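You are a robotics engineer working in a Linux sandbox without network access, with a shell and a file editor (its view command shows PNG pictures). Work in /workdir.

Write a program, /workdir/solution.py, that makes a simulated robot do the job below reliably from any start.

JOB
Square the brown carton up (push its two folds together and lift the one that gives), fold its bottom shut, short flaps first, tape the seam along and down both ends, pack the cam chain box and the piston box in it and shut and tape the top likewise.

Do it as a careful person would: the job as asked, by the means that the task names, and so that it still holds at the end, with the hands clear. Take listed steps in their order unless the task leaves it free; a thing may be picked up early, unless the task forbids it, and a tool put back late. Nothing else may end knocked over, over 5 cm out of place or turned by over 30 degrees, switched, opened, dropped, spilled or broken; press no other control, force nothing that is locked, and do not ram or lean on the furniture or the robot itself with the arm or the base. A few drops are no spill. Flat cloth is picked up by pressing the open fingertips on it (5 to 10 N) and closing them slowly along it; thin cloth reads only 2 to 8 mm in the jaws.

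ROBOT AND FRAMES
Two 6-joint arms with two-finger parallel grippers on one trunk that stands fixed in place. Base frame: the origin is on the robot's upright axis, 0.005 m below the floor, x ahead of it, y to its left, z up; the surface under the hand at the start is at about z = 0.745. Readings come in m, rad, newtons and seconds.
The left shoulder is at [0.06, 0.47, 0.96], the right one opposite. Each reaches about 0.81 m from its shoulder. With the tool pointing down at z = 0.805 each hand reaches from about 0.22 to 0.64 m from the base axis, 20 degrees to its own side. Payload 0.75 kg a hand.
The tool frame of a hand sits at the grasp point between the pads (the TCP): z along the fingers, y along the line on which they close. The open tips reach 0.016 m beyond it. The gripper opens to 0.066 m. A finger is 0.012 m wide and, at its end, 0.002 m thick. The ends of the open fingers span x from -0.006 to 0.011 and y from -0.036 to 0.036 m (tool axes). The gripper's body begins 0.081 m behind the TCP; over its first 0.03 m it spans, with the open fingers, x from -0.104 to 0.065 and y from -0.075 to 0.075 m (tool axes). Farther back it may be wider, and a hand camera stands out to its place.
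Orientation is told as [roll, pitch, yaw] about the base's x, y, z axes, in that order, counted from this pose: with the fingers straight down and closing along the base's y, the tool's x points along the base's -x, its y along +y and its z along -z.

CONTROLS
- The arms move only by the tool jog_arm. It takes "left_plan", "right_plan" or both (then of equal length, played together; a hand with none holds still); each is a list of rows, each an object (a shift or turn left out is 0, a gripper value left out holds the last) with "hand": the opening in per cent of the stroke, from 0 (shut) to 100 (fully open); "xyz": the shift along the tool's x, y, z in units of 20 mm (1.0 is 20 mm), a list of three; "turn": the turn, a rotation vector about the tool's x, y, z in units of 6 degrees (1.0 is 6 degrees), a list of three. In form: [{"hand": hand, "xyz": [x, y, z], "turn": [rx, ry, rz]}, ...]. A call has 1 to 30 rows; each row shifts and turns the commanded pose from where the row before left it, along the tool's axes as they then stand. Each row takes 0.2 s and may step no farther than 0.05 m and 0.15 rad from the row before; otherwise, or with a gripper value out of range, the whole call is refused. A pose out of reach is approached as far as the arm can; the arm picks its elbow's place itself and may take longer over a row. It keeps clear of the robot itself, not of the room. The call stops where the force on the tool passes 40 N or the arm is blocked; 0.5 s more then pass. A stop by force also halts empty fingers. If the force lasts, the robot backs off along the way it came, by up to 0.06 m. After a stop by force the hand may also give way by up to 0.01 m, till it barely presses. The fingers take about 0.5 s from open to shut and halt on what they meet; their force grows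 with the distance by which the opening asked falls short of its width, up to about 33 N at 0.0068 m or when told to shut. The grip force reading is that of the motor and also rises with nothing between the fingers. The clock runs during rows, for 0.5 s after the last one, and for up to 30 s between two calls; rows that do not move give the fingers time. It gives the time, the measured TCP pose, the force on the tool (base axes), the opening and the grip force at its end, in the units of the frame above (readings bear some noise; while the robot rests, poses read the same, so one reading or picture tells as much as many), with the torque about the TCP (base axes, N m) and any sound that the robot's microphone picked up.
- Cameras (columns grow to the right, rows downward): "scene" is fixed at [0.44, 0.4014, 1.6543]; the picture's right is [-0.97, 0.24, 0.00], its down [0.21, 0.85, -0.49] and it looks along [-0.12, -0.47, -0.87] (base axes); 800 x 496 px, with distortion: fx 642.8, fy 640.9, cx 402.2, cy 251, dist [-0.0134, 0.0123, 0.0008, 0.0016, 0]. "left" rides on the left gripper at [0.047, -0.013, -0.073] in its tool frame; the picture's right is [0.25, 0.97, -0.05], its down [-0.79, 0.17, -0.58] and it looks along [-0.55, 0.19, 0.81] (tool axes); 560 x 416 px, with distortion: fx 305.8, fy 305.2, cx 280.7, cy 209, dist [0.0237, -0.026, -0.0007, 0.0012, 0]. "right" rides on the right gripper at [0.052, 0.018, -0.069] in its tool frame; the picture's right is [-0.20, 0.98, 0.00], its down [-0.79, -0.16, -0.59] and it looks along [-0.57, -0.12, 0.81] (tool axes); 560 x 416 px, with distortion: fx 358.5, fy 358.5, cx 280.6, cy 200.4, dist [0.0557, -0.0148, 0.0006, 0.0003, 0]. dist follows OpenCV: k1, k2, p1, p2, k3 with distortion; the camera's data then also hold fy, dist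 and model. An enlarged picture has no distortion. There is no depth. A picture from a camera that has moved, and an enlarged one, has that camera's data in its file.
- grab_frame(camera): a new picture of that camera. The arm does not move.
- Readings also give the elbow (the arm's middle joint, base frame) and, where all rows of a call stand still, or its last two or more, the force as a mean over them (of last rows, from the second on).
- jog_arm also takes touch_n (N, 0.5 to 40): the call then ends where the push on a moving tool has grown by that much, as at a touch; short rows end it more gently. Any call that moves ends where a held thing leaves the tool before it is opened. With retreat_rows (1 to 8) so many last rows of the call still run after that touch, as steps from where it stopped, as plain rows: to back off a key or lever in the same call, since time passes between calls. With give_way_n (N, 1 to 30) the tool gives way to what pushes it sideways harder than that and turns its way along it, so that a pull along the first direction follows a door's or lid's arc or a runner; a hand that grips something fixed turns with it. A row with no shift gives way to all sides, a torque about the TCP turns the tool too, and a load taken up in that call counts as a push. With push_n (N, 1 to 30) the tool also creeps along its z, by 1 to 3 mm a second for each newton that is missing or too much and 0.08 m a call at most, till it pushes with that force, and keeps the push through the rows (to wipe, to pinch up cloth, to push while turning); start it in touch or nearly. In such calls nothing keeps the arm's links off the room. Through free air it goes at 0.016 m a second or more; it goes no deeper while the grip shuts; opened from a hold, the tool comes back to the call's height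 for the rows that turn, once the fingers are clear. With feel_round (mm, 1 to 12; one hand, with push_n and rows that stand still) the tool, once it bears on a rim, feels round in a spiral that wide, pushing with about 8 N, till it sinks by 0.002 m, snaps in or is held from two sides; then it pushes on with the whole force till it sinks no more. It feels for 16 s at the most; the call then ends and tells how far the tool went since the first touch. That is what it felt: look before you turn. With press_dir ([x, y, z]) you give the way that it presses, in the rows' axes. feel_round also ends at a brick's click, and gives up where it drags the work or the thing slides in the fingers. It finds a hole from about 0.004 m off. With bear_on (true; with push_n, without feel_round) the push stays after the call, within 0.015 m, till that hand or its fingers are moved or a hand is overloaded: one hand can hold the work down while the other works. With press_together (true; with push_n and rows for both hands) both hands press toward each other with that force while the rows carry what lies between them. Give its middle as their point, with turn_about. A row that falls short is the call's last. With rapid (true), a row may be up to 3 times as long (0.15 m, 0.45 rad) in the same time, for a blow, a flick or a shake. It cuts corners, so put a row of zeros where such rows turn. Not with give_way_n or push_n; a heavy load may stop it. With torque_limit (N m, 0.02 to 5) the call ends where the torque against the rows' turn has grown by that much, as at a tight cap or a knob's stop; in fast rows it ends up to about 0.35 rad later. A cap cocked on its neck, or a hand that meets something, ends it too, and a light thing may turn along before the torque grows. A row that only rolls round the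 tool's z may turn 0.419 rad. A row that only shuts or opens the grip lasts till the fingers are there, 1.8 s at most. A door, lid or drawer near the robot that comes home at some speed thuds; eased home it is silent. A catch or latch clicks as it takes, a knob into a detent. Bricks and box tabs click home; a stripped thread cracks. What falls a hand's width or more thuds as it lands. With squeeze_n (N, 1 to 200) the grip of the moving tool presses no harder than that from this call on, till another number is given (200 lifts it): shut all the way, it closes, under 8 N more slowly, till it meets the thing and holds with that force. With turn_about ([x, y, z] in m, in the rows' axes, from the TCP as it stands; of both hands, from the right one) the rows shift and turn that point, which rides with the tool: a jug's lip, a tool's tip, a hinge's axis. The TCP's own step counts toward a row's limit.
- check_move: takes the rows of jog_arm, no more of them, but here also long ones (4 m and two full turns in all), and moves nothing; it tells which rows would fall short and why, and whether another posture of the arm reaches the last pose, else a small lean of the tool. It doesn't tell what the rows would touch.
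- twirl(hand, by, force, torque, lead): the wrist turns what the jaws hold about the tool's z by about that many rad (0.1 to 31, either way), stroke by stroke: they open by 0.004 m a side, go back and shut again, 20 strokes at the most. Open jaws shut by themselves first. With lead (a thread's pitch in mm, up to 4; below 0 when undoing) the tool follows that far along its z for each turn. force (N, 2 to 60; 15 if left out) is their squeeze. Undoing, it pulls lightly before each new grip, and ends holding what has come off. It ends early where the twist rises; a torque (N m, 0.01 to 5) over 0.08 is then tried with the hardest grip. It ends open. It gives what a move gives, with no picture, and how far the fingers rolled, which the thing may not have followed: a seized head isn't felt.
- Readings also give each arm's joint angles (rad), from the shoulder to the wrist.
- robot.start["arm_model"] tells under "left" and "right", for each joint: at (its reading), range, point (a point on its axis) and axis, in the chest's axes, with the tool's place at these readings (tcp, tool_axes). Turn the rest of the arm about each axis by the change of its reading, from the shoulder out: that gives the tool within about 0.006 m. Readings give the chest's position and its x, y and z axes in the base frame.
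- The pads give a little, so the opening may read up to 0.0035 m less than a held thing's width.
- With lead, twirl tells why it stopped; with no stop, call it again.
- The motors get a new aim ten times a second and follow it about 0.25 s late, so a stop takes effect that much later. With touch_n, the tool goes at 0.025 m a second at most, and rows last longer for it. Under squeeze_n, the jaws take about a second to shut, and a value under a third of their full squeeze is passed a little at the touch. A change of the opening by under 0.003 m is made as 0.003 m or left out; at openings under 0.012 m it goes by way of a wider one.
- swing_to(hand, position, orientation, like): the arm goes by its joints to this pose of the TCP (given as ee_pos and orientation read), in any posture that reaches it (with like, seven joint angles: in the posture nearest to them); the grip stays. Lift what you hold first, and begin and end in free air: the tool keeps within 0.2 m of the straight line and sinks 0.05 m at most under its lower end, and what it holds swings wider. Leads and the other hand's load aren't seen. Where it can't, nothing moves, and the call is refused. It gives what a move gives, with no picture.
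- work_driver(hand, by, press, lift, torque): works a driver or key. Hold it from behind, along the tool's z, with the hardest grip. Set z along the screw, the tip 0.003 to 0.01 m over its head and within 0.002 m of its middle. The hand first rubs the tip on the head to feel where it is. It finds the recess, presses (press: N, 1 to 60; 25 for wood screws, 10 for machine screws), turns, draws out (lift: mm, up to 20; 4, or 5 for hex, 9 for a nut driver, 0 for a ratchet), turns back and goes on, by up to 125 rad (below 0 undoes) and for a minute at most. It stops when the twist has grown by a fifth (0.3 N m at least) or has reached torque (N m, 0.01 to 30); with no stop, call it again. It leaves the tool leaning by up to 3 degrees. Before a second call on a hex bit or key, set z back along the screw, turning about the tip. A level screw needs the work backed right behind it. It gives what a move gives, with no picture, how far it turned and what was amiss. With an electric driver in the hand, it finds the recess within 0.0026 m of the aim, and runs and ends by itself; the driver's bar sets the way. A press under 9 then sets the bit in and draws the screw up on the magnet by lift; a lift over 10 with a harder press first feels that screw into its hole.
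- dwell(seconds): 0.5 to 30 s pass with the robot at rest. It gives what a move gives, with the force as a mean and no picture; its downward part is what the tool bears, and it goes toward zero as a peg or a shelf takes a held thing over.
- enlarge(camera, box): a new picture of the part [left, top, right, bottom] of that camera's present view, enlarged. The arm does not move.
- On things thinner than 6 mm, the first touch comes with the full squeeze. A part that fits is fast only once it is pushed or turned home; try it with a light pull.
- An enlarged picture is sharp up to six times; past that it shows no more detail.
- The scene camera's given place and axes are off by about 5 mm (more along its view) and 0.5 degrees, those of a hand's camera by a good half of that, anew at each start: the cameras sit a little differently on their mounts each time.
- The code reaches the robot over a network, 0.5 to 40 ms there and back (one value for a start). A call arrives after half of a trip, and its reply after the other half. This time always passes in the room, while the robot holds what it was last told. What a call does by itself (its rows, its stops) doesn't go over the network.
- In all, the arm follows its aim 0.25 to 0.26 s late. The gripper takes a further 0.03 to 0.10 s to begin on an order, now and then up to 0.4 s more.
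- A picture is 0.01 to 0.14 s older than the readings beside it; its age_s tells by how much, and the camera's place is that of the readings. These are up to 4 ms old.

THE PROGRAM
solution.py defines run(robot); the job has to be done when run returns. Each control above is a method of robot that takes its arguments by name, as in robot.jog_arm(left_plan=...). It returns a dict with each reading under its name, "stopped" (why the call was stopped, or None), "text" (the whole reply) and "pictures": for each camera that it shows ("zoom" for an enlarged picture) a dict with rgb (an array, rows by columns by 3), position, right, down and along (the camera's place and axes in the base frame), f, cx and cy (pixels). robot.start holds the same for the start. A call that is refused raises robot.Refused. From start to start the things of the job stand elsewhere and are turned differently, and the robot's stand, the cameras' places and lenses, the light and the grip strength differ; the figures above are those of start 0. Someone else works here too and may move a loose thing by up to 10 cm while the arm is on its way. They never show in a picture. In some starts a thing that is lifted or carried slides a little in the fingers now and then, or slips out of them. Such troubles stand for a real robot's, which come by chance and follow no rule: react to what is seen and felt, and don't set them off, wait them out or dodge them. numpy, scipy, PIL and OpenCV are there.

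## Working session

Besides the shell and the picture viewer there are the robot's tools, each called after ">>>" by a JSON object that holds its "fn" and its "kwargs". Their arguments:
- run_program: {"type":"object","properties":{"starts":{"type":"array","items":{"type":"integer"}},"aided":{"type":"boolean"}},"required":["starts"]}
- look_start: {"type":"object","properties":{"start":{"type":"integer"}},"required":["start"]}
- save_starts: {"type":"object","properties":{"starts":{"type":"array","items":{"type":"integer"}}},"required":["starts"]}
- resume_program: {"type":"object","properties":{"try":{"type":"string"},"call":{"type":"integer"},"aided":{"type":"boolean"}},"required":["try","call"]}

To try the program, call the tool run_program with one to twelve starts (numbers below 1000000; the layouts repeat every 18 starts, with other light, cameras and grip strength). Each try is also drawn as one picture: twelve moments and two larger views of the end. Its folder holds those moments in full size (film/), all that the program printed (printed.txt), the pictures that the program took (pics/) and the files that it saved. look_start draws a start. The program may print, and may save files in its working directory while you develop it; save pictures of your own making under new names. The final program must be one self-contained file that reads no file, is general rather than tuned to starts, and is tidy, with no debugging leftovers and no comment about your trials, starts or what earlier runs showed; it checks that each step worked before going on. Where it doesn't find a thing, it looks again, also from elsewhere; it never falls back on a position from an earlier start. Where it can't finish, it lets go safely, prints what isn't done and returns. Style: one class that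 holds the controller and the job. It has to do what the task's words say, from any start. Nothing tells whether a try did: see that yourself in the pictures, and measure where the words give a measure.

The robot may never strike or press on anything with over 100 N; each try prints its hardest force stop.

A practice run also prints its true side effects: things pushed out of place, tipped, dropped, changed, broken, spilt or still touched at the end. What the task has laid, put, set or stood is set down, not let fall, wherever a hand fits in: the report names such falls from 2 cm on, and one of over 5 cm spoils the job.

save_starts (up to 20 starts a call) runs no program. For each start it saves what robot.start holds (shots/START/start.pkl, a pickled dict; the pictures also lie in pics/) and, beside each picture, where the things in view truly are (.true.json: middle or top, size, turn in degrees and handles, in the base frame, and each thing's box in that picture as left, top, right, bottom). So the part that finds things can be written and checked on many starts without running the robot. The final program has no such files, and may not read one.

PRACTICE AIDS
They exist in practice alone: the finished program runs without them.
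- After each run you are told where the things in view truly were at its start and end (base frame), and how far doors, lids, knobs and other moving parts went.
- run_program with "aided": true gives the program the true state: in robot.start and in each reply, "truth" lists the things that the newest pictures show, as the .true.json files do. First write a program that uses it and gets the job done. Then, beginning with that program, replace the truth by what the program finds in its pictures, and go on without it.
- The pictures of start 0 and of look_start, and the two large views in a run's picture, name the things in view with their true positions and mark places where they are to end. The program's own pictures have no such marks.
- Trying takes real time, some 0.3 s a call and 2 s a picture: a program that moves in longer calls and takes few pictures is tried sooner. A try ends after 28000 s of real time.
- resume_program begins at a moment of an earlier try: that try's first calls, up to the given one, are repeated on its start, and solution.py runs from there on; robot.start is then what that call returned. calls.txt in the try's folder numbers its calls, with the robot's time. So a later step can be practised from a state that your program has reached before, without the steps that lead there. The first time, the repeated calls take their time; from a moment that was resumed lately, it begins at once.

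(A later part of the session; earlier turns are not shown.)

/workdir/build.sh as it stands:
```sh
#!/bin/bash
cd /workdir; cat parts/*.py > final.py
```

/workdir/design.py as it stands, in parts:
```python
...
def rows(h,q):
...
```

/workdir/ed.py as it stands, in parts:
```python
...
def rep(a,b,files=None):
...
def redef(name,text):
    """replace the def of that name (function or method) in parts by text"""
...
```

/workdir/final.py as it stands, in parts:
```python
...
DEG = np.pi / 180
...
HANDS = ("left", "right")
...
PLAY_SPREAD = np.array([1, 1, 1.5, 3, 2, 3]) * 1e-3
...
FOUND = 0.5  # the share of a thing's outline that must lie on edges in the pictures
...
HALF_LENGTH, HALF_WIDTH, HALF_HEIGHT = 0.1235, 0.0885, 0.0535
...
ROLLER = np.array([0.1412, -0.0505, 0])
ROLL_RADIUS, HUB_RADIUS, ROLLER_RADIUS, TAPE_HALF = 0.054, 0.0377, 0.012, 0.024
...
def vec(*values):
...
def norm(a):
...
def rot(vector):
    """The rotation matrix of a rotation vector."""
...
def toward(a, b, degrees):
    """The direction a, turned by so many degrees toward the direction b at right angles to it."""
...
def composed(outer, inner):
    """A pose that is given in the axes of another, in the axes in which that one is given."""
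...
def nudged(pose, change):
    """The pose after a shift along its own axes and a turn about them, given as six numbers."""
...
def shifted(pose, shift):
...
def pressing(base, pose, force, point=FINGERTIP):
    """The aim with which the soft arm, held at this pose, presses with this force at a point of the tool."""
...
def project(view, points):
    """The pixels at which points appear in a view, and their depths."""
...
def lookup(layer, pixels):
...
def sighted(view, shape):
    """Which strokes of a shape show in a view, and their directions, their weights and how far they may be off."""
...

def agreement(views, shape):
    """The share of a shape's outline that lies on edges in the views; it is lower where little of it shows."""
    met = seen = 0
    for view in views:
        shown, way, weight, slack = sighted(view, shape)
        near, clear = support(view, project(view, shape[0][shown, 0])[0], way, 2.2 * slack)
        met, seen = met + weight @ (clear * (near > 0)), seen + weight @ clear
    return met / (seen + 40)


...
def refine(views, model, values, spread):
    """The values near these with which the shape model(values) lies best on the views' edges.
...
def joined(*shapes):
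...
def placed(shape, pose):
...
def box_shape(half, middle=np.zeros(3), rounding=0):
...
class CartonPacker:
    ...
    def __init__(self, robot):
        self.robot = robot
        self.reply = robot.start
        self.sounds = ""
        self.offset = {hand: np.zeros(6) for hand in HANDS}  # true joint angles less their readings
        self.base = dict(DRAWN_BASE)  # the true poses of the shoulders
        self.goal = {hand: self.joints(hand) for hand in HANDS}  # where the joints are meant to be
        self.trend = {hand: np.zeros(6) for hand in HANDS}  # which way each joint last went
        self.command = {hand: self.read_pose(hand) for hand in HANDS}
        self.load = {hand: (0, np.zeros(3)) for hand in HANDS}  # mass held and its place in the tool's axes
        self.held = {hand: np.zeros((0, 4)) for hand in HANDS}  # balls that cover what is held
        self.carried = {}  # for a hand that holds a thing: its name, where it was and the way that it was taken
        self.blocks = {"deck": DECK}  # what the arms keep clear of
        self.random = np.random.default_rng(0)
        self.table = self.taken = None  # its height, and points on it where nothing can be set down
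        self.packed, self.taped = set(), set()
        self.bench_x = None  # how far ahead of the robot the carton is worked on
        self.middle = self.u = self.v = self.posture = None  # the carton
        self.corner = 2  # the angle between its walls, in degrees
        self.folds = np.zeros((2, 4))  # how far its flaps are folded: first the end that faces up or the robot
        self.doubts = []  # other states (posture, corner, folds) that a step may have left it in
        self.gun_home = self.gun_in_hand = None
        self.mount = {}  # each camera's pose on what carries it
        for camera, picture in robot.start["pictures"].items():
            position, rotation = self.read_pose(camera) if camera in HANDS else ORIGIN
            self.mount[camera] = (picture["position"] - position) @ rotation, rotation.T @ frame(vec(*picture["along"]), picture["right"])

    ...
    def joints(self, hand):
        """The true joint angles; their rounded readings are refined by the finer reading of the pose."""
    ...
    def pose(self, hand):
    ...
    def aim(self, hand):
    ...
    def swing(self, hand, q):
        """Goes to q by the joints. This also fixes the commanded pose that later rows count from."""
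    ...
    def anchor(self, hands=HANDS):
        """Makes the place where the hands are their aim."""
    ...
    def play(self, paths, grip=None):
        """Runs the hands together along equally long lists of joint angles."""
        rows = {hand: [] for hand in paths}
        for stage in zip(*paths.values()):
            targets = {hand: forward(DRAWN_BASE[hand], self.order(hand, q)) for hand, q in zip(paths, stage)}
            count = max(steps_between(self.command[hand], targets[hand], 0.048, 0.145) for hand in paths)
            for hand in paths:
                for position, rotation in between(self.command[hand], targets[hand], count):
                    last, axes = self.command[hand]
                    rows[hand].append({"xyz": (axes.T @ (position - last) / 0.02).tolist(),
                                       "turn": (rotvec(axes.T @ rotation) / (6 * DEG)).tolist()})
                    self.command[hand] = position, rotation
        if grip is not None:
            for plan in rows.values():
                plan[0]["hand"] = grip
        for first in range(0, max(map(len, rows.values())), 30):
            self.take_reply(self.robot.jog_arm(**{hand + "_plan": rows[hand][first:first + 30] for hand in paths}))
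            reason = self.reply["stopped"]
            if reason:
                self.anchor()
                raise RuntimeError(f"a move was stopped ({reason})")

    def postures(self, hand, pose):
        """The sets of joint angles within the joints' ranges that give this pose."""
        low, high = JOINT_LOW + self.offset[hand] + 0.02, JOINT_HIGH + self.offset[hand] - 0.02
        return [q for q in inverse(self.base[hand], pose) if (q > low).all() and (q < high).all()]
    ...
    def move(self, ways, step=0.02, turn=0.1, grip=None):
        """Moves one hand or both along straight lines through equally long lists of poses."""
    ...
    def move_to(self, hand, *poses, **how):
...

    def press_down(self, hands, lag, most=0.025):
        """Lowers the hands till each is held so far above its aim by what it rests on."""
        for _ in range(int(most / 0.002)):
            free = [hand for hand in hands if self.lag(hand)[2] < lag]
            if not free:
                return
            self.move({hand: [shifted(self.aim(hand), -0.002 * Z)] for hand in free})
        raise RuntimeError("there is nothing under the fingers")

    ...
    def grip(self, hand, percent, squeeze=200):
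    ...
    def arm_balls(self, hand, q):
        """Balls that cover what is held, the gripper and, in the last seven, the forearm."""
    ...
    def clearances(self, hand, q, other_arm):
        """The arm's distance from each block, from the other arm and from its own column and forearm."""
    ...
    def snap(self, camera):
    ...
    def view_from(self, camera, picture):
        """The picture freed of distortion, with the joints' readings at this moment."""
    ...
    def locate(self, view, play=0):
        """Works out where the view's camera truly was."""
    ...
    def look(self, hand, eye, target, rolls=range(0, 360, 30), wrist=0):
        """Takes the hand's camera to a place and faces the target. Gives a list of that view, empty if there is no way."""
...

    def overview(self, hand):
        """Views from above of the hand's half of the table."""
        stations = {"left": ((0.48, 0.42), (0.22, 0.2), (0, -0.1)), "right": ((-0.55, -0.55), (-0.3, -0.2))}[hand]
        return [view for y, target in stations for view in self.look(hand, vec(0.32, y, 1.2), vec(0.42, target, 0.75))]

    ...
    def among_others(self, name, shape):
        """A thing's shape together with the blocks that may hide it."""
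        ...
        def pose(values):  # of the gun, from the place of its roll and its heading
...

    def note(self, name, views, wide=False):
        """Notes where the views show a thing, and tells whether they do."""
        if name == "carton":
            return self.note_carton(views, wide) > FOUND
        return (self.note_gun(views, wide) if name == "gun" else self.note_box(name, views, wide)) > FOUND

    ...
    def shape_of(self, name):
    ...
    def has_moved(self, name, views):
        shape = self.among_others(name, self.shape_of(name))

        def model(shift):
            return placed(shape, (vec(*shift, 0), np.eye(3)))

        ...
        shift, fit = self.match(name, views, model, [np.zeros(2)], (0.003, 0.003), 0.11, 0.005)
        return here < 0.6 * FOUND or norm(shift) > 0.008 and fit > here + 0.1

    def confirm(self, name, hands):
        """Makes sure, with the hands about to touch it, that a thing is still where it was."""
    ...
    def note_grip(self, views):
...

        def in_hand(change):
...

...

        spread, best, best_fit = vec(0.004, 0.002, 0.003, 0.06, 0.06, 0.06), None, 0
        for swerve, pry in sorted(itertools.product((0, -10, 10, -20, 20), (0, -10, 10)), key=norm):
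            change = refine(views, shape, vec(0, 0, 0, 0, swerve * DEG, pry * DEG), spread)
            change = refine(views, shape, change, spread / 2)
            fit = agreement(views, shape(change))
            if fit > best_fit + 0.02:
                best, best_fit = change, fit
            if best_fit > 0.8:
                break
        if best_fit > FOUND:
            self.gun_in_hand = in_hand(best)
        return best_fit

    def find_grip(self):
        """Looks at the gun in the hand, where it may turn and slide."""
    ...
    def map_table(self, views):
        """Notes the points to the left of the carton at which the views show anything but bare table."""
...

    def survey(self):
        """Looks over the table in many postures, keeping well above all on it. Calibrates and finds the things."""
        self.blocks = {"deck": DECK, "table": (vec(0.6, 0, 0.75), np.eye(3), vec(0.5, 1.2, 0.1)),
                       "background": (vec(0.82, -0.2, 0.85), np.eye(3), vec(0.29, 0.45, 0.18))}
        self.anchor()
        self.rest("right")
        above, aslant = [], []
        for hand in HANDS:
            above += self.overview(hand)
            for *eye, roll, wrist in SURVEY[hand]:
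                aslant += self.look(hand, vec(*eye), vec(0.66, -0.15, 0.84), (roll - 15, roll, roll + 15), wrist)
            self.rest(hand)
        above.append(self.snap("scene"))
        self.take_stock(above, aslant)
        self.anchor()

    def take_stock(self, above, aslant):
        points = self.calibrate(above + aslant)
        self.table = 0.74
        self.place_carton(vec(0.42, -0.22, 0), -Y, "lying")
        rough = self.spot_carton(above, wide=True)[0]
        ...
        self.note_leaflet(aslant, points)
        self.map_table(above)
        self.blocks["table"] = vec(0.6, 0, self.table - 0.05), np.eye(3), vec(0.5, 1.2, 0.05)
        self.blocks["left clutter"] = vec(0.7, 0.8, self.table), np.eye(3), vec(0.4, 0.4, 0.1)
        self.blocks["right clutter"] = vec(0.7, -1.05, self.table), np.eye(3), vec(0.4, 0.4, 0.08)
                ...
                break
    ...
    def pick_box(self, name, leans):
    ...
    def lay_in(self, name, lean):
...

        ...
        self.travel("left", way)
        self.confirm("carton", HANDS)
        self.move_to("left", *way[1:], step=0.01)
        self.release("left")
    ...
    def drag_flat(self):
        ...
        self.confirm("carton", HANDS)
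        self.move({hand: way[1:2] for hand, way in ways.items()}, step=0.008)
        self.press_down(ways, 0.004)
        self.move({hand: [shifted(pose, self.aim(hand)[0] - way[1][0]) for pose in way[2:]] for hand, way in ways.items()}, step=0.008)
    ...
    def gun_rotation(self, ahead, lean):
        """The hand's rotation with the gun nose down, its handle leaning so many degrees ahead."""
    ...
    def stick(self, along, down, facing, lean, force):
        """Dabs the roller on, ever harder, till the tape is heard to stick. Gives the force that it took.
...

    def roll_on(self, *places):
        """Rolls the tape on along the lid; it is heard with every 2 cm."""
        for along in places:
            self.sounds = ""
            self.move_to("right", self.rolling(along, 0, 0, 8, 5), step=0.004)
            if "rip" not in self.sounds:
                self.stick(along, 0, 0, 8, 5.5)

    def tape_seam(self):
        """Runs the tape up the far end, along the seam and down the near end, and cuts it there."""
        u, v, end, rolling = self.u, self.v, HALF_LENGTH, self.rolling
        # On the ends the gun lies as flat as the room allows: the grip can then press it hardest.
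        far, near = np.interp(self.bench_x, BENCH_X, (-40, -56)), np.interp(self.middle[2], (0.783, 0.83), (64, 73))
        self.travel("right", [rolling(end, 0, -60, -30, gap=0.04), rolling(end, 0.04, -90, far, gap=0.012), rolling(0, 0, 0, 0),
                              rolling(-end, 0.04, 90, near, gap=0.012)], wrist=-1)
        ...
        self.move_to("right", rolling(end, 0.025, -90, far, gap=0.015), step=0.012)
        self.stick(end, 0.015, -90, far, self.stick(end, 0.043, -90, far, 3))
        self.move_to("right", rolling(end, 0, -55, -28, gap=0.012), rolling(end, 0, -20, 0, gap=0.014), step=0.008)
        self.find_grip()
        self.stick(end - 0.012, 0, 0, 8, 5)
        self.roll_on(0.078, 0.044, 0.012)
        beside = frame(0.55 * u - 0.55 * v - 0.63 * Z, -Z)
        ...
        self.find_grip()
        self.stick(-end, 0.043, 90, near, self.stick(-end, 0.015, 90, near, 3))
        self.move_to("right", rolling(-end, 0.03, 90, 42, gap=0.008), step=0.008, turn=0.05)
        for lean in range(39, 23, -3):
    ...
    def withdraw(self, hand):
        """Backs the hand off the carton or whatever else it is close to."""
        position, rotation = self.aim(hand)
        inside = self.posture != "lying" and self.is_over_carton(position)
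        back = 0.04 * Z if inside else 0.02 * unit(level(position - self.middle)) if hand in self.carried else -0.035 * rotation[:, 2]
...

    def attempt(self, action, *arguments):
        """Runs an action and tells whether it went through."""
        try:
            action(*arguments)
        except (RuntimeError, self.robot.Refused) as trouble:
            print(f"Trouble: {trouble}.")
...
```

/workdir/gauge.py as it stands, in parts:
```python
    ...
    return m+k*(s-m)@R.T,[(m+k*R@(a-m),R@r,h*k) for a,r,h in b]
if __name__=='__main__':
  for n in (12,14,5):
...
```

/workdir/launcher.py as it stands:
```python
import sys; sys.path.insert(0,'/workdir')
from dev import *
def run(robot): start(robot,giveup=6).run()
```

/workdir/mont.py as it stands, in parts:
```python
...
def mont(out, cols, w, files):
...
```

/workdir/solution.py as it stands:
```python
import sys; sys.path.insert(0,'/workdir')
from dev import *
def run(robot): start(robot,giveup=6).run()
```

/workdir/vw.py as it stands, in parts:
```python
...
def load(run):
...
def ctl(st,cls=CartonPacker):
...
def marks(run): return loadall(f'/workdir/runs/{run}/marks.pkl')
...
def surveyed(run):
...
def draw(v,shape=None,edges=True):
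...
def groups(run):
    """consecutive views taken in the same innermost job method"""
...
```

```bash
cd /workdir && tail -16 runs/080_start10/log.txt | cut -c1-150 | grep -v "^MARK"; python3 - <<'E'
from vw import *
for v in load('080_start10')[-8:]:
    if 'find_grip' in v.stack: continue
    c=ctl(v.st); q=c.joints('right'); p,R=c.pose('right'); print(v.stack[-6:-3],c.reply['time_s'],fm(q/D),fm(p*1e3),round(norm(p-.2*R[:,2]-SHOULDER['right']),3),c.reply['right_wrist_force'],fm(c.clearances('right',q,c.arm_balls('left',c.goal['left']))*1e3))
print(list(c.blocks))
E
```

```text
FAIL ['shut_and_tape:1631', 'tape_seam:1618', 'stick:1584']  88(165 11 20) 87(135 1 -38)r 86(136 1 -10) 86(137 -1 -14) 84(132 1 26)r 86(108 -2 11)r 87
Trouble: the tape does not stick.
FAIL ['set_down:1693', 'put_gun_back:1543', 'travel:760', 'play:628']     l(0 0 0)2N r(0 0 0)15N  
Trouble: a move was stopped (stopped in row 2 (right hand): the force on the tool passed its limit at 40 N (the readings are from after the stop); the
FAIL ['set_down:1693', 'put_gun_back:1543', 'travel:760', 'play:628']     l(0 0 0)3N r(0 0 0)17N  
Trouble: a move was stopped (stopped in row 3 (right hand): the force on the tool passed its limit at 40 N (the readings are from after the stop); the
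FAIL ['find:1042', 'views_of:1037', 'look:827', 'travel:750']     l(1 -1 1)8N r(0 0 0)17N  
Trouble: the right hand has no way to [ 0.42 -0.28  1.04].
FAIL ['find:1042', 'views_of:1037', 'look:827', 'travel:750']     l(1 -1 1)7N r(0 0 0)18N  
Trouble: the right hand has no way to [ 0.42 -0.28  1.04].
FAIL ['play:628']     l(0 0 0)2N r(0 0 1)22N  
a move was stopped (stopped in row 2 (right hand): the force on the tool passed its limit at 40 N (the readings are from after the stop); the commande
['attempt', 'attempt', 'f'] 1367.9 (97 52 61 91 -59 -136) (153 190 943) 0.551 [-2.4, 15.9, -5.8] (2 71 21 347 244 557 263 93 435)
['find', 'views_of', 'look'] 1379.0 (97 52 61 91 -59 -136) (153 190 943) 0.551 [-2.4, 15.9, -6.6] (2 71 21 347 245 557 37 93 435)
['attempt', 'attempt', 'f'] 1379.0 (97 52 61 91 -59 -136) (153 190 943) 0.551 [-2.4, 15.9, -6.6] (2 71 21 347 245 557 37 93 435)
['find', 'views_of', 'look'] 1380.4 (97 52 61 91 -59 -136) (153 190 943) 0.551 [-3.0, 16.8, -7.1] (2 71 21 347 244 557 37 93 435)
['attempt', 'attempt', 'f'] 1380.4 (97 52 61 91 -59 -136) (153 190 943) 0.551 [-3.0, 16.8, -7.1] (2 71 21 347 244 557 37 93 435)
['attempt', 'attempt', 'f'] 1387.9 (98 56 48 98 -62 -148) (140 207 961) 0.575 [3.5, -20.5, -7.3] (-1 93 43 370 250 558 32 92 443)
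['attempt', 'attempt', 'f'] 1387.9 (98 56 48 98 -62 -148) (140 207 961) 0.575 [3.5, -20.5, -7.3] (-1 93 43 370 250 558 32 92 443)
['attempt', 'attempt', 'f'] 1387.9 (98 56 48 98 -62 -148) (140 207 961) 0.575 [3.5, -20.5, -7.3] (-1 93 43 370 250 558 32 92 443)
['deck', 'table', 'carton', 'leaflet', 'left clutter', 'right clutter']
```

```bash
cd /workdir && cat ed.py; python3 last.py 080_start16 | cut -c1-330; python3 last.py 080_start2 | head -12 | cut -c1-300
```

```text
"""from ed import rep: exact, unique replacement in parts/*.py or dev.py"""
import glob,re
def rep(a,b,files=None):
    F=[f for f in files or glob.glob('/workdir/parts/*.py')+['/workdir/dev.py'] if a in open(f).read()]
    assert len(F)==1 and open(F[0]).read().count(a)==1,(F,a[:60])
    s=open(F[0]).read(); open(F[0],'w').write(s.replace(a,b))
def redef(name,text):
    """replace the def of that name (function or method) in parts by text"""
    for f in glob.glob('/workdir/parts/*.py'):
        s=open(f).read(); m=re.search(r'^( *)def '+name+r'\(.*\n(?:\n*\1 .*\n)*',s,re.M)
        if m: open(f,'w').write(s[:m.start()]+(text.strip('\n')+'\n' if text else '')+s[m.end()+(0 if text else 1 if m[1] else 2):]); return
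    raise KeyError(name)
== 080_start16
survey #81 w2 b[0 0 0 0] t[0 0 0 0]  car72 car91(2 5 0 1) gun90(8 6 0 1) cam73(-4 2 1 -1) pis46 pis44 pis41 pis83 pis42(-6 6 1 2) lea95 x395 z748 14s  
setting #107   pis67 pis39 pis62(-8 2 0 1) pis73  
setting #132   cam64 cam63(-7 -1 1 2) cam69  
placing #151   car45 car51(-28 84 0 -6)  
FAIL ['drag_flat:1324 confirm:1071']  car60    l(-1 0 -1)6N r(-1 2 -1)9N  
  > the carton is no longer where it was.
FAIL ['drag_flat:1324 confirm:1071']  car50(-3 0 0 1) car56    l(-1 -1 -3)6N r(1 0 -3)4N  
  > the carton is no longer where it was.
FAIL ['find:1051']  car50 car50 car49 car67(-3 1 0 1) car50 car67(-3 1 0 1)    l(2 1 -1)12N r(-1 0 -1)13N  
  > the carton is not to be seen.
FAIL ['drag_flat:1324 confirm:1071']  car51(-2 0 0 1) car54    l(1 1 -2)6N r(0 0 -3)6N  
  > the carton is no longer where it was.
open_folds #335 w95  car50 car50 car49 car67(-3 0 0 1) car51(-2 0 0 1) car63  
square #351 w80  car73 car28 car35 car69 car69 car59(-3 -1 0 1)(81 14 1 -1 -1)  
up1 #375 w90  car63 car83 car41(-3 1 1 0)(90 1 -1 -1 -0)  
short1 #395 w89 b[91 90 0 0] t[0 0 1 -1]  car60 car63 car54 car53(-2 1 1 0)(90 3 92 0 91)  
placing #416 w88 t[0 0 1 0]  car73 car68(-2 0 1 1)(88 -1 93 1 90)  
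fold_long_flaps #442 b[91 90 90 90] t[0 0 1 1]  car58 car60 car44 car42 car53 car60(-1 0 1 -1)(90 90 90 90 90)  
take_gun #459   gun84(6 1 1 1) gun82  
tape_seam #516   74(169 5 29)E(-10 0 -2) 77(135 0 -50)rE(-11 2 -2) 75(135 3 -21)rE(-15 1 -4) 69(128 2 8)E(-10 -5 1) 72(110 -4 11)rE(-2 -9 -1) 72(-151 1 -1)rrrrrrrrrrE(-2 0 -11) 80(-137 6 -14)r 89(-136 8 -41)rE(-1 -2 -9) 82(-143 11 -29)E(-2 -1 -8) snap 
put_gun_back #523    
tape1 #532   car54 car32 car43 car46 car54(-2 -1 1 1)(88 90 90 90 90) tape(72 72 74 73 71 74 77 76 96 118 129 109 66 56 21 14)  
placing #552   car70 car54(0 0 1 -1)(90 90 90 90 90)  
side #573 b[90 90 90 90]  car57 car55 car41(-3 1 0 1)(92 -1 2 -2 0)  
up2 #594   car72 car81 car60(-4 0 1 1)(92 1 0 0 -1)  
placing #616   car60 car71(-1 -1 1 0)(93 1 0 1 -1)  
FAIL ['pack:1286 lay_in:1278 confirm:1071']  cam85 cam83(-11 -1 1 1) cam91 car71    l(0 0 -1)22N r(0 0 1)12N  
  > the carton is no longer where it was.
FAIL ['pack:1286 lay_in:1278 confirm:1071']  car69(-1 -1 1 1)(93 1 0 1 -1) cam81 cam82(-11 0 1 1) cam90 car73    l(-2 -2 -3)3N r(1 -1 -1)12N  
the carton is no longer where it was
== 080_start2
survey #80 w2 b[0 0 0 0] t[0 0 0 0]  car86 car86(-4 -1 -1 0) gun92(-4 0 0 0) cam88(-6 -2 -1 0) pis48 pis39 pis86 pis46(-7 -1 0 1) lea96 x375 z740 13s  
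setting #106   pis92 pis91(-3 0 1 1) pis91  
setting #131   cam89 cam89(-2 -1 0 0) cam90  
FAIL ['drag_flat:1327 play:628']  car75    l(0 0 0)6N r(0 0 0)3N  
  > a move was stopped (stopped in row 2 (right hand): the force on the tool passed its limit at 45 N).
FAIL ['drag_flat:1326 press_down:685 play:628']  car86(-1 0 0 0) car75    l(0 0 0)4N r(0 0 0)5N  
  > a move was stopped (stopped in row 1 (right hand): the force on the tool passed its limit at 40 N).
placing #211   car85(-1 -1 0 -0) car76 car89(-2 1 0 -0)  
open_folds #243 w94  car92  
square #259 w77  car95 car40 car40 car94 car95 car67(-1 1 0 0)(77 0 0 1 1)  
up1 #283 w89  car90 car94 car36(-2 0 1 0)(89 1 -1 1 0)  
```

```bash
cd /workdir && python3 - <<'E'
from vw import *
G=groups('080_start16')
print([(i,k[-3] if k[-2]=='views_of' else k[-2]) for i,(k,g) in enumerate(G) if 'drag_flat' in k or 'lay_in' in k])
i=[i for i,(k,g) in enumerate(G) if 'drag_flat' in k and 'find' in k][0]
j=[i for i,(k,g) in enumerate(G) if 'lay_in' in k and 'confirm' in k and 'pick_box' not in k][0]
ims=[]
for n in (i,j):
    g=G[n][1]; c=ctl(g[-1].st,Dev)
    for v in g:
        ims.append(draw(v,c.among_others('carton',c.shape_of('carton'))))
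        red, green, blue = cv2.split(np.log(v.rgb.astype("f4") + 12))
        layers = [cv2.GaussianBlur(layer, (0, 0), blur) for layer, blur in (((red + green + blue) / 3, 0.8), (2.5 * (red - green), 1.2), (1.5 * (green - blue), 1.2))]
        slopes = np.array([cv2.Sobel(layer, -1, 1, 0) + 1j * cv2.Sobel(layer, -1, 0, 1) for layer in layers]) / 8*1000
        print(v.camera,v.rgb.mean((0,1)).round(),np.median(abs(slopes[:,v.clear>0]),1).round(1))
for i,im in enumerate(ims): cv2.imwrite(f'/tmp/i{i}.png',im)
mont('view/a.png',3,560,[f'/tmp/i{i}.png' for i in range(len(ims))])
E
```

```text
[(8, 'confirm'), (9, 'find'), (10, 'confirm'), (13, 'confirm'), (22, 'confirm'), (65, 'find'), (66, 'confirm'), (67, 'confirm'), (71, 'find'), (72, 'confirm'), (73, 'confirm')]
left [113.  89.  68.] [9.7 6.8 5.5]
right [123.  98.  78.] [9.5 7.2 5.6]
scene [111.  98.  78.] [7.1 4.4 3.5]
left [101.  67.  54.] [11.9 11.3  7.9]
right [103.  85.  72.] [10.   7.9  5.8]
scene [119. 106.  84.] [6.9 4.3 3.4]
```

View /workdir/view/a.png

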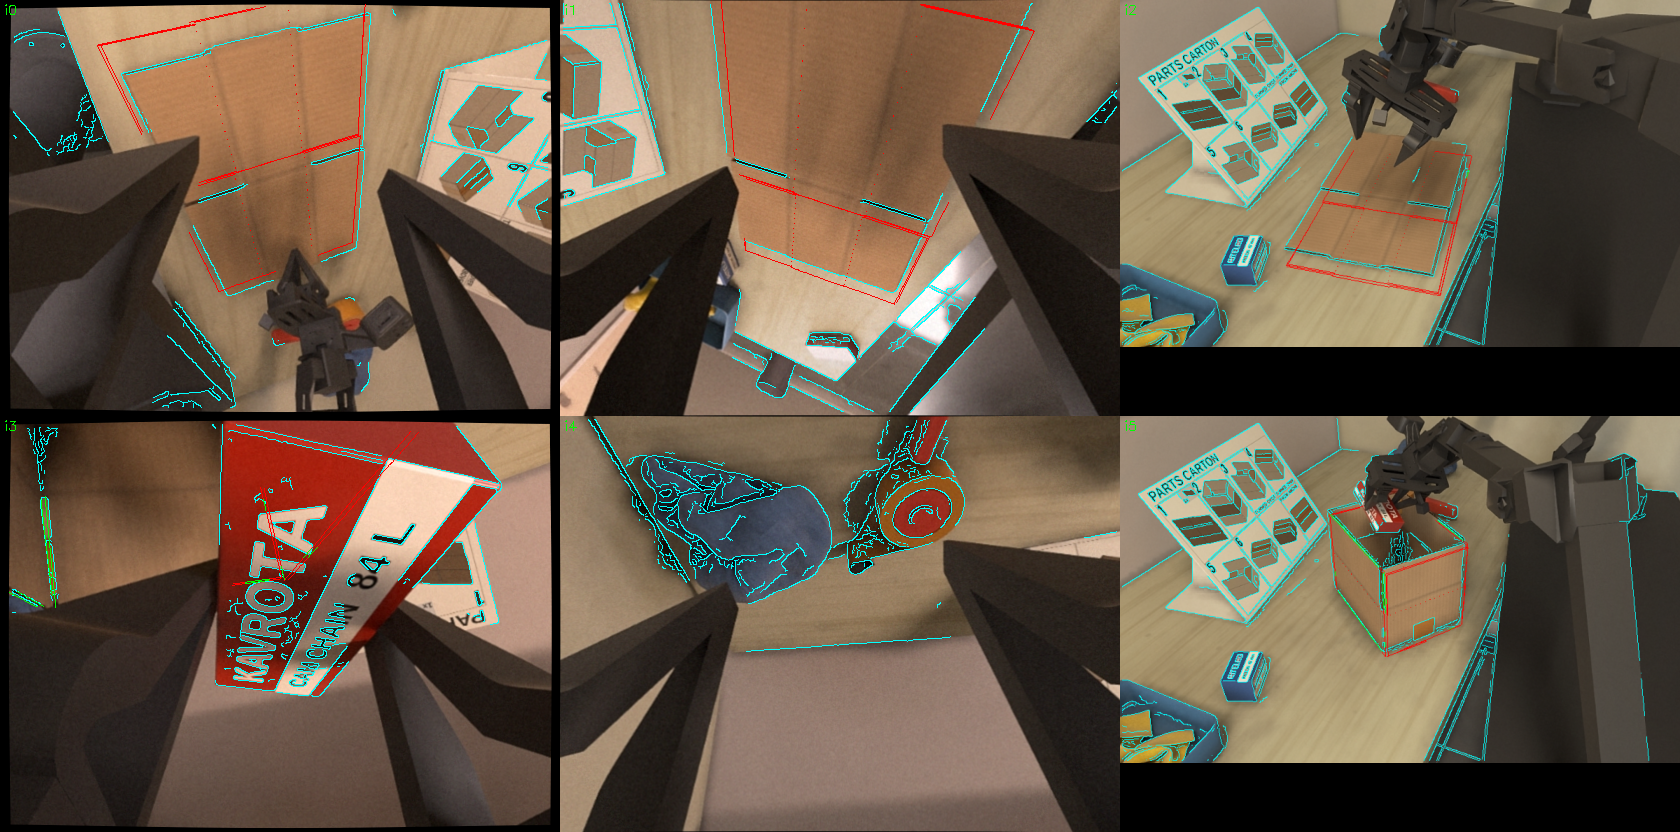

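```bash
cd /workdir && cat > t_cal.py <<'E'
"""calibration residuals per view"""
from vw import *
import final
def feats(run):
    V=[v for v in load(run) if 'survey' in v.stack]; V=V[:[v.camera for v in V].index('scene')+1]; c=ctl(V[-1].st,Dev); c.DRY=False; c.line=''
    top=[v for v in V if 'overview' in v.stack or v.camera=='scene']; rest=[v for v in V if not any(v is t for t in top)]; f=f'/tmp/feat_{run}.pkl'
    if not os.path.exists(f): pickle.dump(MF(top+rest),open(f,'wb'))
    return c,top,rest,pickle.load(open(f,'rb'))
MF=final.match_features
def grab(fn,*a):
    L={}
    def tr(fr,ev,arg):
        if ev=='return' and fr.f_code.co_name==fn.__name__: L.update(fr.f_locals)
    sys.setprofile(tr)
    try: fn(*a)
    finally: sys.setprofile(None)
    return L
if __name__=='__main__':
  for run in sys.argv[1:]:
    c,top,rest,F=feats(run); final.match_features=lambda v:F; V=top+rest; L=grab(c.calibrate,V); e=norm(L['error'])*1e3; S=L['seen_in']; ch=L['change']; sl=L['slot']
    print(run,len(F[0]),'med %.2f'%np.median(e),' '.join(f"{v.camera[0]}{((S==i)&(e<3)).sum()}/{(S==i).sum()}" for i,v in enumerate(V)))
    print('  ',*[h[0]+'base'+fm(ch[sl[h,'base']]*1e3)+'off'+fm(ch[sl[h,'offset']]*1e3) for h in HANDS],*[k[0]+fm(ch[sl[k]]*1e3) for k in c.mount],'play',fm([abs(ch[sl[i]]/PLAY_SPREAD).max() for i in range(len(V))]))
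E
python3 t_cal.py 080_start16 080_start15 080_start17 080_start13
```

```text
080_start16 426 med 0.96 l0/0 l8/12 l25/33 r0/0 r36/46 s0/0 l139/174 l134/158 l106/120 l133/145 l149/173 l158/178 l119/137 r172/190 r174/194 r132/151 r82/96 r140/162 r199/221 r129/144
   lbase(0 -1 0 2 -3 1)off(11 1 6 21 49 -5) rbase(0 1 0 -2 3 2)off(25 -4 3 -32 -38 -10) s(0 0 0 0 0 0) r(-3 1 1 -4 0 0) l(-2 2 1 -6 3 3) play (0 0 0 0 0 0 0 1 0 0 0 1 1 0 0 0 0 0 0 0)
080_start15 463 med 0.84 l3/3 l4/4 l2/2 r0/0 r18/20 s137/144 l131/149 l159/174 l169/180 l141/153 l174/190 l150/171 l154/175 r175/187 r187/205 r162/185 r85/99 r151/167 r155/169 r137/150
   lbase(0 -1 0 2 -1 -1)off(-21 8 4 67 9 -19) rbase(0 1 0 -1 0 0)off(4 8 3 -28 27 -47) s(-1 5 -3 -2 7 -3) r(1 -2 2 -4 4 2) l(0 0 -1 2 -1 -1) play (0 0 0 0 0 0 0 0 0 0 0 0 0 0 0 0 0 0 0 0)
080_start17 445 med 0.71 l9/13 l14/18 l7/7 r0/0 r28/34 s107/117 l130/148 l165/175 l80/92 l122/130 l165/172 l129/144 l140/154 r223/235 r110/122 r93/103 r50/59 r105/119 r220/232 r82/94
   lbase(0 0 0 -1 1 0)off(7 0 5 -13 -21 79) rbase(0 1 0 -1 -2 1)off(12 8 -7 -35 -16 -4) s(-1 3 8 3 -6 -9) r(0 -1 -3 -3 0 0) l(1 0 3 -2 -3 1) play (0 0 0 0 0 0 0 0 0 1 0 0 0 0 0 0 0 0 0 0)
080_start13 436 med 0.77 l0/0 l15/15 l5/5 r0/0 r31/36 s243/253 l106/123 l109/125 l76/90 l135/155 l157/169 l137/151 l125/137 r112/122 r182/190 r166/179 r89/98 r147/162 r88/95 r162/171
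   lbase(1 2 0 -3 2 2)off(33 1 1 -50 43 -16) rbase(-1 -2 0 3 -3 0)off(3 4 5 52 -64 23) s(12 -9 10 -1 -1 -11) r(1 1 4 0 2 2) l(0 2 5 -3 2 1) play (0 1 0 0 1 0 1 0 1 0 0 0 0 0 0 0 0 0 1 1)
```

```bash
cd /workdir && python3 - <<'E'
from t_cal import *
for r in ('080_start16','080_start15','080_start13','080_start2'):
    m=marks(r)[0]['reply']; print(r,m['chest position'],m['chest axes'])
run='080_start16'
V,st,c=surveyed(run); V=V[:20]; c=ctl(st,Dev); c.DRY=False; c.gauge=np.zeros(3)
top=[v for v in V if 'overview' in v.stack]
for name in ('carton','gun',*BOXES):
    for vs in ([v for v in top if v.camera=='left'],[v for v in top if v.camera=='right'],[V[-1]]):
        d=ctl(st,Dev); d.gauge=np.zeros(3); d.line=''; d.note(name,vs); print(name,vs[0].camera,d.line,end=' | ')
    print()
E
```

```text
080_start16 [0.0001, -0.0, 0.96] [[1.0, 0.0, 0.0], [0.0, 1.0, 0.0], [0.0, 0.0, 1.0]]
080_start15 [0.0, -0.0, 0.96] [[1.0, 0.0, 0.0], [0.0, 1.0, 0.0], [0.0, 0.0, 1.0]]
080_start13 [-0.0, 0.0001, 0.96] [[1.0, 0.0, 0.0], [0.0, 1.0, 0.0], [0.0, 0.0, 1.0]]
080_start2 [-0.0001, 0.0001, 0.96] [[1.0, 0.0, 0.0], [0.0, 1.0, 0.0], [0.0, 0.0, 1.0]]
carton left  car90(1 5 0 1) | carton right  car89(3 5 0 1) | carton scene  car0 | 
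gun left  gun85(8 4 0 1) | gun right  gun89(9 6 0 1) | gun scene  gun0 | 
cam chain box left  cam73 cam75(-4 2 1 1) | cam chain box right  cam0 | cam chain box scene  cam0 | 
piston box left  pis40 pis81 pis40 pis80(-6 5 0 1) | piston box right  pis65(-10 1 1 2) | piston box scene  pis0 | 
```

```bash
cd /workdir && python3 - <<'E'
from t_cal import *
V,st,c=surveyed('080_start16'); v=[v for v in V if v.camera=='scene'][0]; print(v.eye,v.clear.mean()); cv2.imwrite('view/a.png',cv2.resize(bgr(v),None,fx=.6,fy=.6))
for d in sorted(glob.glob('shots/*/start.pkl'),key=lambda d:int(d.split('/')[1])):
    p=pickle.load(open(d,'rb'))['pictures']['scene']; print(d.split('/')[1],fm(A(*p['position'])*100),end=' ')
E
```

```text
[0.1946 0.6758 1.3586] 0.046791834677419354
0 (44 40 165) 1 (26 98 199) 2 (20 -73 149) 3 (38 61 145) 4 (58 72 138) 5 (9 33 161) 6 (-18 26 151) 7 (46 78 164) 8 (31 -64 155) 9 (21 -62 158) 10 (-1 -13 173) 11 (28 -63 151) 12 (39 66 145) 13 (23 -64 154) 14 (16 -65 157) 15 (15 89 156) 16 (19 68 136) 17 (38 94 154) 18 (27 49 159) 19 (45 36 166) 20 (26 -72 151) 21 (15 41 159) 23 (13 90 156) 25 (-39 -31 147) 36 (31 93 161) 37 (40 34 167) 43 (41 91 200) 1000 (-23 127 168) 
```

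View /workdir/view/a.png

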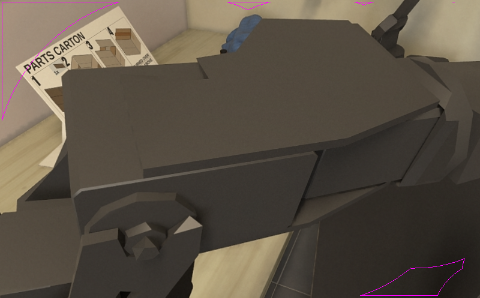

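```bash
cd /workdir && python3 - <<'E'
from ed import *
# ---- C: scene camera
rep('''def agreement(views, shape):''','''def exposure(views, shape):
    """How many pixels of a shape's outline the views have in sight."""
    total = 0
    for view in views:
        shown, _, weight, _ = sighted(view, shape)
        total += weight @ lookup(view.clear, project(view, shape[0][shown, 0])[0])
    return total


def agreement(views, shape):''')
rep('''        return here < 0.6 * FOUND or norm(shift) > 0.008 and fit > here + 0.1''',
'''        return here < 0.6 * FOUND and exposure(views, shape) > 200 or norm(shift) > 0.008 and fit > max(here + 0.1, FOUND)''')
rep('''    def note(self, name, views, wide=False):''','''    def align_scene(self, view):
        """Corrects the scene camera's pose so that it shows the things where the hands' cameras do."""
        shape = joined(*map(self.shape_of, ("carton", "gun", *BOXES)), (CUBE[:0], [DECK]))
        if "leaflet" in self.blocks:
            shape = joined(shape, placed(box_shape(LEAFLET_HALF, -0.019 * X), self.blocks["leaflet"]))
        shape, middle = placed(shape, (-self.middle, np.eye(3))), (self.middle, np.eye(3))
        change = refine([view], lambda change: placed(shape, nudged(middle, change)), np.zeros(6), np.repeat((0.005, 0.008), 3))
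        seen, turn = nudged(middle, change)
        self.mount["scene"] = composed((self.middle - turn.T @ seen, turn.T), self.mount["scene"])

    def note(self, name, views, wide=False):''')
redef('survey','''
    def survey(self):
        """Looks over the table in many postures, keeping well above all on it. Calibrates and finds the things."""
        self.blocks = {"deck": DECK, "table": (vec(0.6, 0, 0.75), np.eye(3), vec(0.5, 1.2, 0.1)),
                       "background": (vec(0.82, -0.2, 0.85), np.eye(3), vec(0.29, 0.45, 0.18))}
        above, aslant, scenes = [], [], [self.snap("scene")]
        self.anchor()
        self.rest("right")
        for hand in HANDS:
            above += self.overview(hand)
            for *eye, roll, wrist in SURVEY[hand]:
                aslant += self.look(hand, vec(*eye), vec(0.66, -0.15, 0.84), (roll - 15, roll, roll + 15), wrist)
            scenes.append(self.snap("scene"))
            self.rest(hand)
        scenes.append(self.snap("scene"))
        bench = np.array(list(itertools.product(np.linspace(0.35, 0.8, 10), np.linspace(-0.5, 0.3, 17), [0.8])))
        above.append(max(scenes, key=lambda view: lookup(view.clear, project(view, bench)[0]).sum()))
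        self.take_stock(above, aslant)
        self.anchor()
''')
rep('''        self.map_table(above)
''','''        self.map_table(above)
        self.align_scene(above[-1])
''')
rep('''        self.rest("right")
        half = self.pick_box(name, (18,))''','''        self.rest("right")
        self.look("right", self.middle + 0.3 * self.u - 0.15 * self.v + 0.32 * Z, self.middle)
        half = self.pick_box(name, (18,))''')
rep('''        self.confirm("carton", HANDS)
        self.move_to("left", *way[1:], step=0.01)''','''        self.confirm("carton", ["right"])
        self.move_to("left", *way[1:], step=0.01)''')
# ---- resync after short rows
rep('''        for first in range(0, max(map(len, rows.values())), 30):''','''        short = set()
        for first in range(0, max(map(len, rows.values())), 30):''')
rep('''                raise RuntimeError(f"a move was stopped ({reason})")
''','''                raise RuntimeError(f"a move was stopped ({reason})")
            short |= {hand for hand in paths if f"{hand} hand out of reach" in self.reply["text"]}
        for hand in sorted(short):  # later rows would count from where these fell short
            self.swing(hand, self.goal[hand])
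''')
# ---- E
rep('''            free = [hand for hand in hands if self.lag(hand)[2] < lag]''','''            free = [hand for hand in hands if self.lag(hand)[2] < lag and self.reply[hand + "_wrist_force"][2] < 18]''')
rep('''"""Lowers the hands till each is held so far above its aim by what it rests on."""''','''"""Lowers the hands till each presses firmly or is held so far above its aim by what it rests on."""''')
rep('''        self.move({hand: way[1:2] for hand, way in ways.items()}, step=0.008)
        self.press_down(ways, 0.004)''','''        self.move({hand: [shifted(way[1], 0.008 * Z)] for hand, way in ways.items()}, step=0.008)
        self.press_down(ways, 0.004)''')
rep('def press_down(self, hands, lag, most=0.025):','def press_down(self, hands, lag, most=0.034):')
E
cat > t_scene.py <<'E'
from vw import *
for run in sys.argv[1:]:
    V,st,c=surveyed(run); v=[v for v in V if v.camera=='scene'][0]; n=run.split('start')[1]
    if v.clear.mean()<.3:
        S=pickle.load(open(f'shots/{n}/start.pkl','rb')); r=c.reply; c.reply=S; v=c.view_from('scene',S['pictures']['scene']); c.reply=r
    later=[(g[-1],ctl(nx[0].st)) for (k,g),(_,nx) in zip(*(lambda G:(G,G[1:]))(groups(run))) if 'views_of' in k and len(g)==3 and g[-1].camera=='scene']
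    def score():
        c.locate(v); o=[agreement([v],c.among_others(k,c.shape_of(k))) for k in ('carton','gun',*BOXES)]; L=[]
        for w,d in later: w.eye,w.axes=c.mount['scene']; L.append(agreement([w],d.among_others('carton',d.shape_of('carton'))))
        return fm(A(*o,np.median(L))*100)
    a=score(); m=c.mount['scene']; c.align_scene(v); print(run,a,score(),fm((c.mount['scene'][0]-m[0])*1e3),flush=True)
E
python3 t_scene.py 080_start16 080_start15 080_start13 080_start17 080_start10 080_start9 077_start1 077_start6
```

```text
080_start16 (17 5 17 26 3) (96 36 75 86 89) (-15 -3 -2)
080_start15 (83 67 0 0 87) (80 67 0 0 86) (-3 -4 1)
080_start13 (91 87 78 83 83) (92 87 78 83 85) (4 -2 -0)
080_start17 (95 75 83 74 91) (95 75 82 72 91) (1 0 -3)
080_start10 (85 87 64 78 84) (85 87 64 78 84) (1 0 -0)
080_start9 (91 91 74 80 92) (91 91 73 76 91) (2 -1 -0)
077_start1 (89 68 79 72 89) (90 68 75 71 89) (-2 -1 -0)
077_start6 (89 83 77 82 90) (90 82 79 83 90) (1 -2 1)
```

```bash
cd /workdir && python3 - <<'E'
from ed import *
rep('''        spread, best, best_fit = vec(0.004, 0.002, 0.003, 0.06, 0.06, 0.06), None, 0
        for swerve, pry in sorted(itertools.product((0, -10, 10, -20, 20), (0, -10, 10)), key=norm):
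            change = refine(views, shape, vec(0, 0, 0, 0, swerve * DEG, pry * DEG), spread)
            change = refine(views, shape, change, spread / 2)
            fit = agreement(views, shape(change))
            if fit > best_fit + 0.02:
                best, best_fit = change, fit
            if best_fit > 0.8:
                break
        if best_fit > FOUND:
            self.gun_in_hand = in_hand(best)
        return best_fit
''','''        searches = [((0, -10, 10, -20, 20), vec(0.004, 0.002, 0.003, 0.06, 0.06, 0.06))]
        if exposure(views[1:], shape(np.zeros(6))) < 650:  # the hand's own camera can hardly tell a small swerve
            searches.insert(0, ((0,), vec(0.003, 0.002, 0, 0, 0, 0.06)))
        best, best_fit = None, 0
        for swerves, spread in searches:
            for swerve, pry in sorted(itertools.product(swerves, (0, -10, 10)), key=norm):
                change = refine(views, shape, vec(0, 0, 0, 0, swerve * DEG, pry * DEG), spread)
                change = refine(views, shape, change, spread / 2)
                fit = agreement(views, shape(change))
                if fit > best_fit + 0.02:
                    best, best_fit = change, fit
                if best_fit > 0.8:
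                    break
            if best_fit > FOUND:
                self.gun_in_hand = in_hand(best)
                break
        return best_fit
''')
redef('rolling','''
    def roller_in_hand(self):
        return self.gun_in_hand[0] + self.gun_in_hand[1] @ ROLLER

    def rolling(self, along, down, facing, lean, force=0, gap=0):
        """The pose with the gun's roller pressing with this force on the carton's outline along the seam.

        The point lies so far along u from the middle and down from the lid. The surface there faces so many
        degrees from up toward -u, the way that the gun goes.
        """
        normal, point, inside = toward(Z, -self.u, facing), self.roller_in_hand(), self.gun_in_hand[1]
        # If the gun has swerved away from the wrist, the hand makes up for only a part, lest the arm straighten.
        rotation = self.gun_rotation(-self.u, lean) @ rot(-Y * 0.6 * max(inside[2, 0], 0))
        if facing == 90 and lean > 50:  # low down, the gun is banked to lift the gripper clear of the deck
            rotation = rot(-self.u * np.interp(self.middle[2], (0.783, 0.82), (11, 0)) * DEG) @ rotation
        gap += ROLLER_RADIUS + 0.5 * TAPE_HALF * abs(normal @ rotation @ inside[:, 2])
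        roller = self.middle + along * self.u + (HALF_HEIGHT - down) * Z + gap * normal
        return pressing(self.base["right"], (roller - rotation @ point, rotation), -force * normal, point)
''')
redef('stick','''
    def dab(self, place, force):
        """Presses the roller on an end, at a place as rolling takes it. Tells whether tape was heard to run off.

        The dab slants downward, since friction then helps the grip. By its miss the next one's aim is corrected.
        """
        along, down, facing, lean = place
        self.sounds = ""
        self.move_to("right", shifted(self.rolling(along, down - 0.006, facing, lean, gap=0.006), -self.miss),
                     shifted(self.rolling(*place, force), -self.miss), step=0.004, turn=0.03)
        self.find_grip()
        position, rotation = self.pose("right")
        miss = position + rotation @ self.roller_in_hand() - self.middle - (HALF_HEIGHT - down) * Z
        self.move_to("right", shifted(self.rolling(*place, gap=0.008), -self.miss), step=0.006)
        self.miss = np.clip(self.miss + 0.5 * (miss - (miss @ self.u) * self.u), -0.02, 0.02)
        return "rip" in self.sounds

    def dab_end(self, side, lean):
        """Sticks the tape on the far end (side 1) from below or on the near end (-1) from above, ever harder.

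        Tape is heard with every 2 cm, so a dab near the edge may be silent. Tells whether the low one was heard.
        """
        self.miss, force, stuck = -0.005 * Z, 3, False
        for down, dabs in ((0.044, 10), (0.017, 2))[::side]:
            for again in range(dabs):
                if self.dab((side * HALF_LENGTH, down - side * 0.0005 * again, -side * 90, lean), force):
                    stuck |= dabs > 2
                    break
                force = min(force + 0.5, 7)
        return stuck
''')
redef('roll_on','''
    def roll_on(self, *places):
        """Rolls the tape on along the lid, and presses again where it is not heard to run off."""
        for along in places:
            self.sounds = ""
            for force in (5, 6, 7, 8):
                self.move_to("right", self.rolling(along, 0, 0, 8, force), step=0.004)
                if "rip" in self.sounds:
                    break
                self.move_to("right", self.rolling(along, 0, 0, 8, gap=0.006), step=0.004)
                self.find_grip()
            else:
                raise RuntimeError("the tape does not stick to the lid")
''')
rep('''        self.stick(end, 0.015, -90, far, self.stick(end, 0.043, -90, far, 3))
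''','''        if not self.dab_end(1, far):
            raise RuntimeError("the tape does not stick to the far end")
''')
rep('''        self.stick(end - 0.012, 0, 0, 8, 5)
''','''        self.move_to("right", rolling(end - 0.012, 0, 0, 8, gap=0.006), rolling(end - 0.012, 0, 0, 8, 5), step=0.004, turn=0.03)
        self.find_grip()
''')
rep('''        self.stick(-end, 0.043, 90, near, self.stick(-end, 0.015, 90, near, 3))
''','''        self.dab_end(-1, near)
''')
rep('''        self.gun_home = self.gun_in_hand = None
''','''        self.gun_home = self.gun_in_hand = None
        self.miss = np.zeros(3)  # how far the roller lands from where it is aimed
''')
rep('''        position, rotation = self.aim(hand)
        inside = self.posture''','''        for _ in range(3):
            position, rotation = self.aim(hand)
            if not self.load[hand][0] or (position - self.middle) @ self.u > -HALF_LENGTH:
                break
            upright = self.gun_rotation(-self.u, 25)  # lifted as it lies at the near end, the gun would overstretch the arm
            position = position + (rotation - upright) @ self.roller_in_hand() + 0.015 * (Z - self.u)
            if self.attempt(self.move_to, hand, (position, upright), step=0.008, turn=0.05):
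                break
        position, rotation = self.aim(hand)
        inside = self.posture''')
rep('''    def attempt(self, action, *arguments):''','''    def attempt(self, action, *arguments, **options):''')
rep('''            action(*arguments)
''','''            action(*arguments, **options)
''')
rep('''    def attempt(s,action,*a):
        def f():
            try: action(*a)''','''    def attempt(s,action,*a,**kw):
        def f():
            try: action(*a,**kw)''')
E
./build.sh; for r in 080_start13 080_start10 080_start15 080_start2; do python3 dry.py $r 2>&1 | grep -E "LOW|ok|Error|Exception" | cut -c1-170; done
```

```text
080_start13 ok fold_long_flaps  l.Ft:4;tape_seam  l.Fm:5;packC  l.Fm:-7;packP  l.Fm:3;short2  r.Ft:1
080_start10 ok up2  r.deck:-2 r.gun:1 l.deck:-2;packC  l.Fm:4
080_start15 ok fold_long_flaps  l.Ft:3;packC  l.Fm:-4;packP  l.Fm:5;short2  r.Ft:5
080_start2 ok packC  l.Fm:-2
```

```bash
cd /workdir && cp launcher.py solution.py && cp -r parts bak/parts_081
```

```text
(no output)
```

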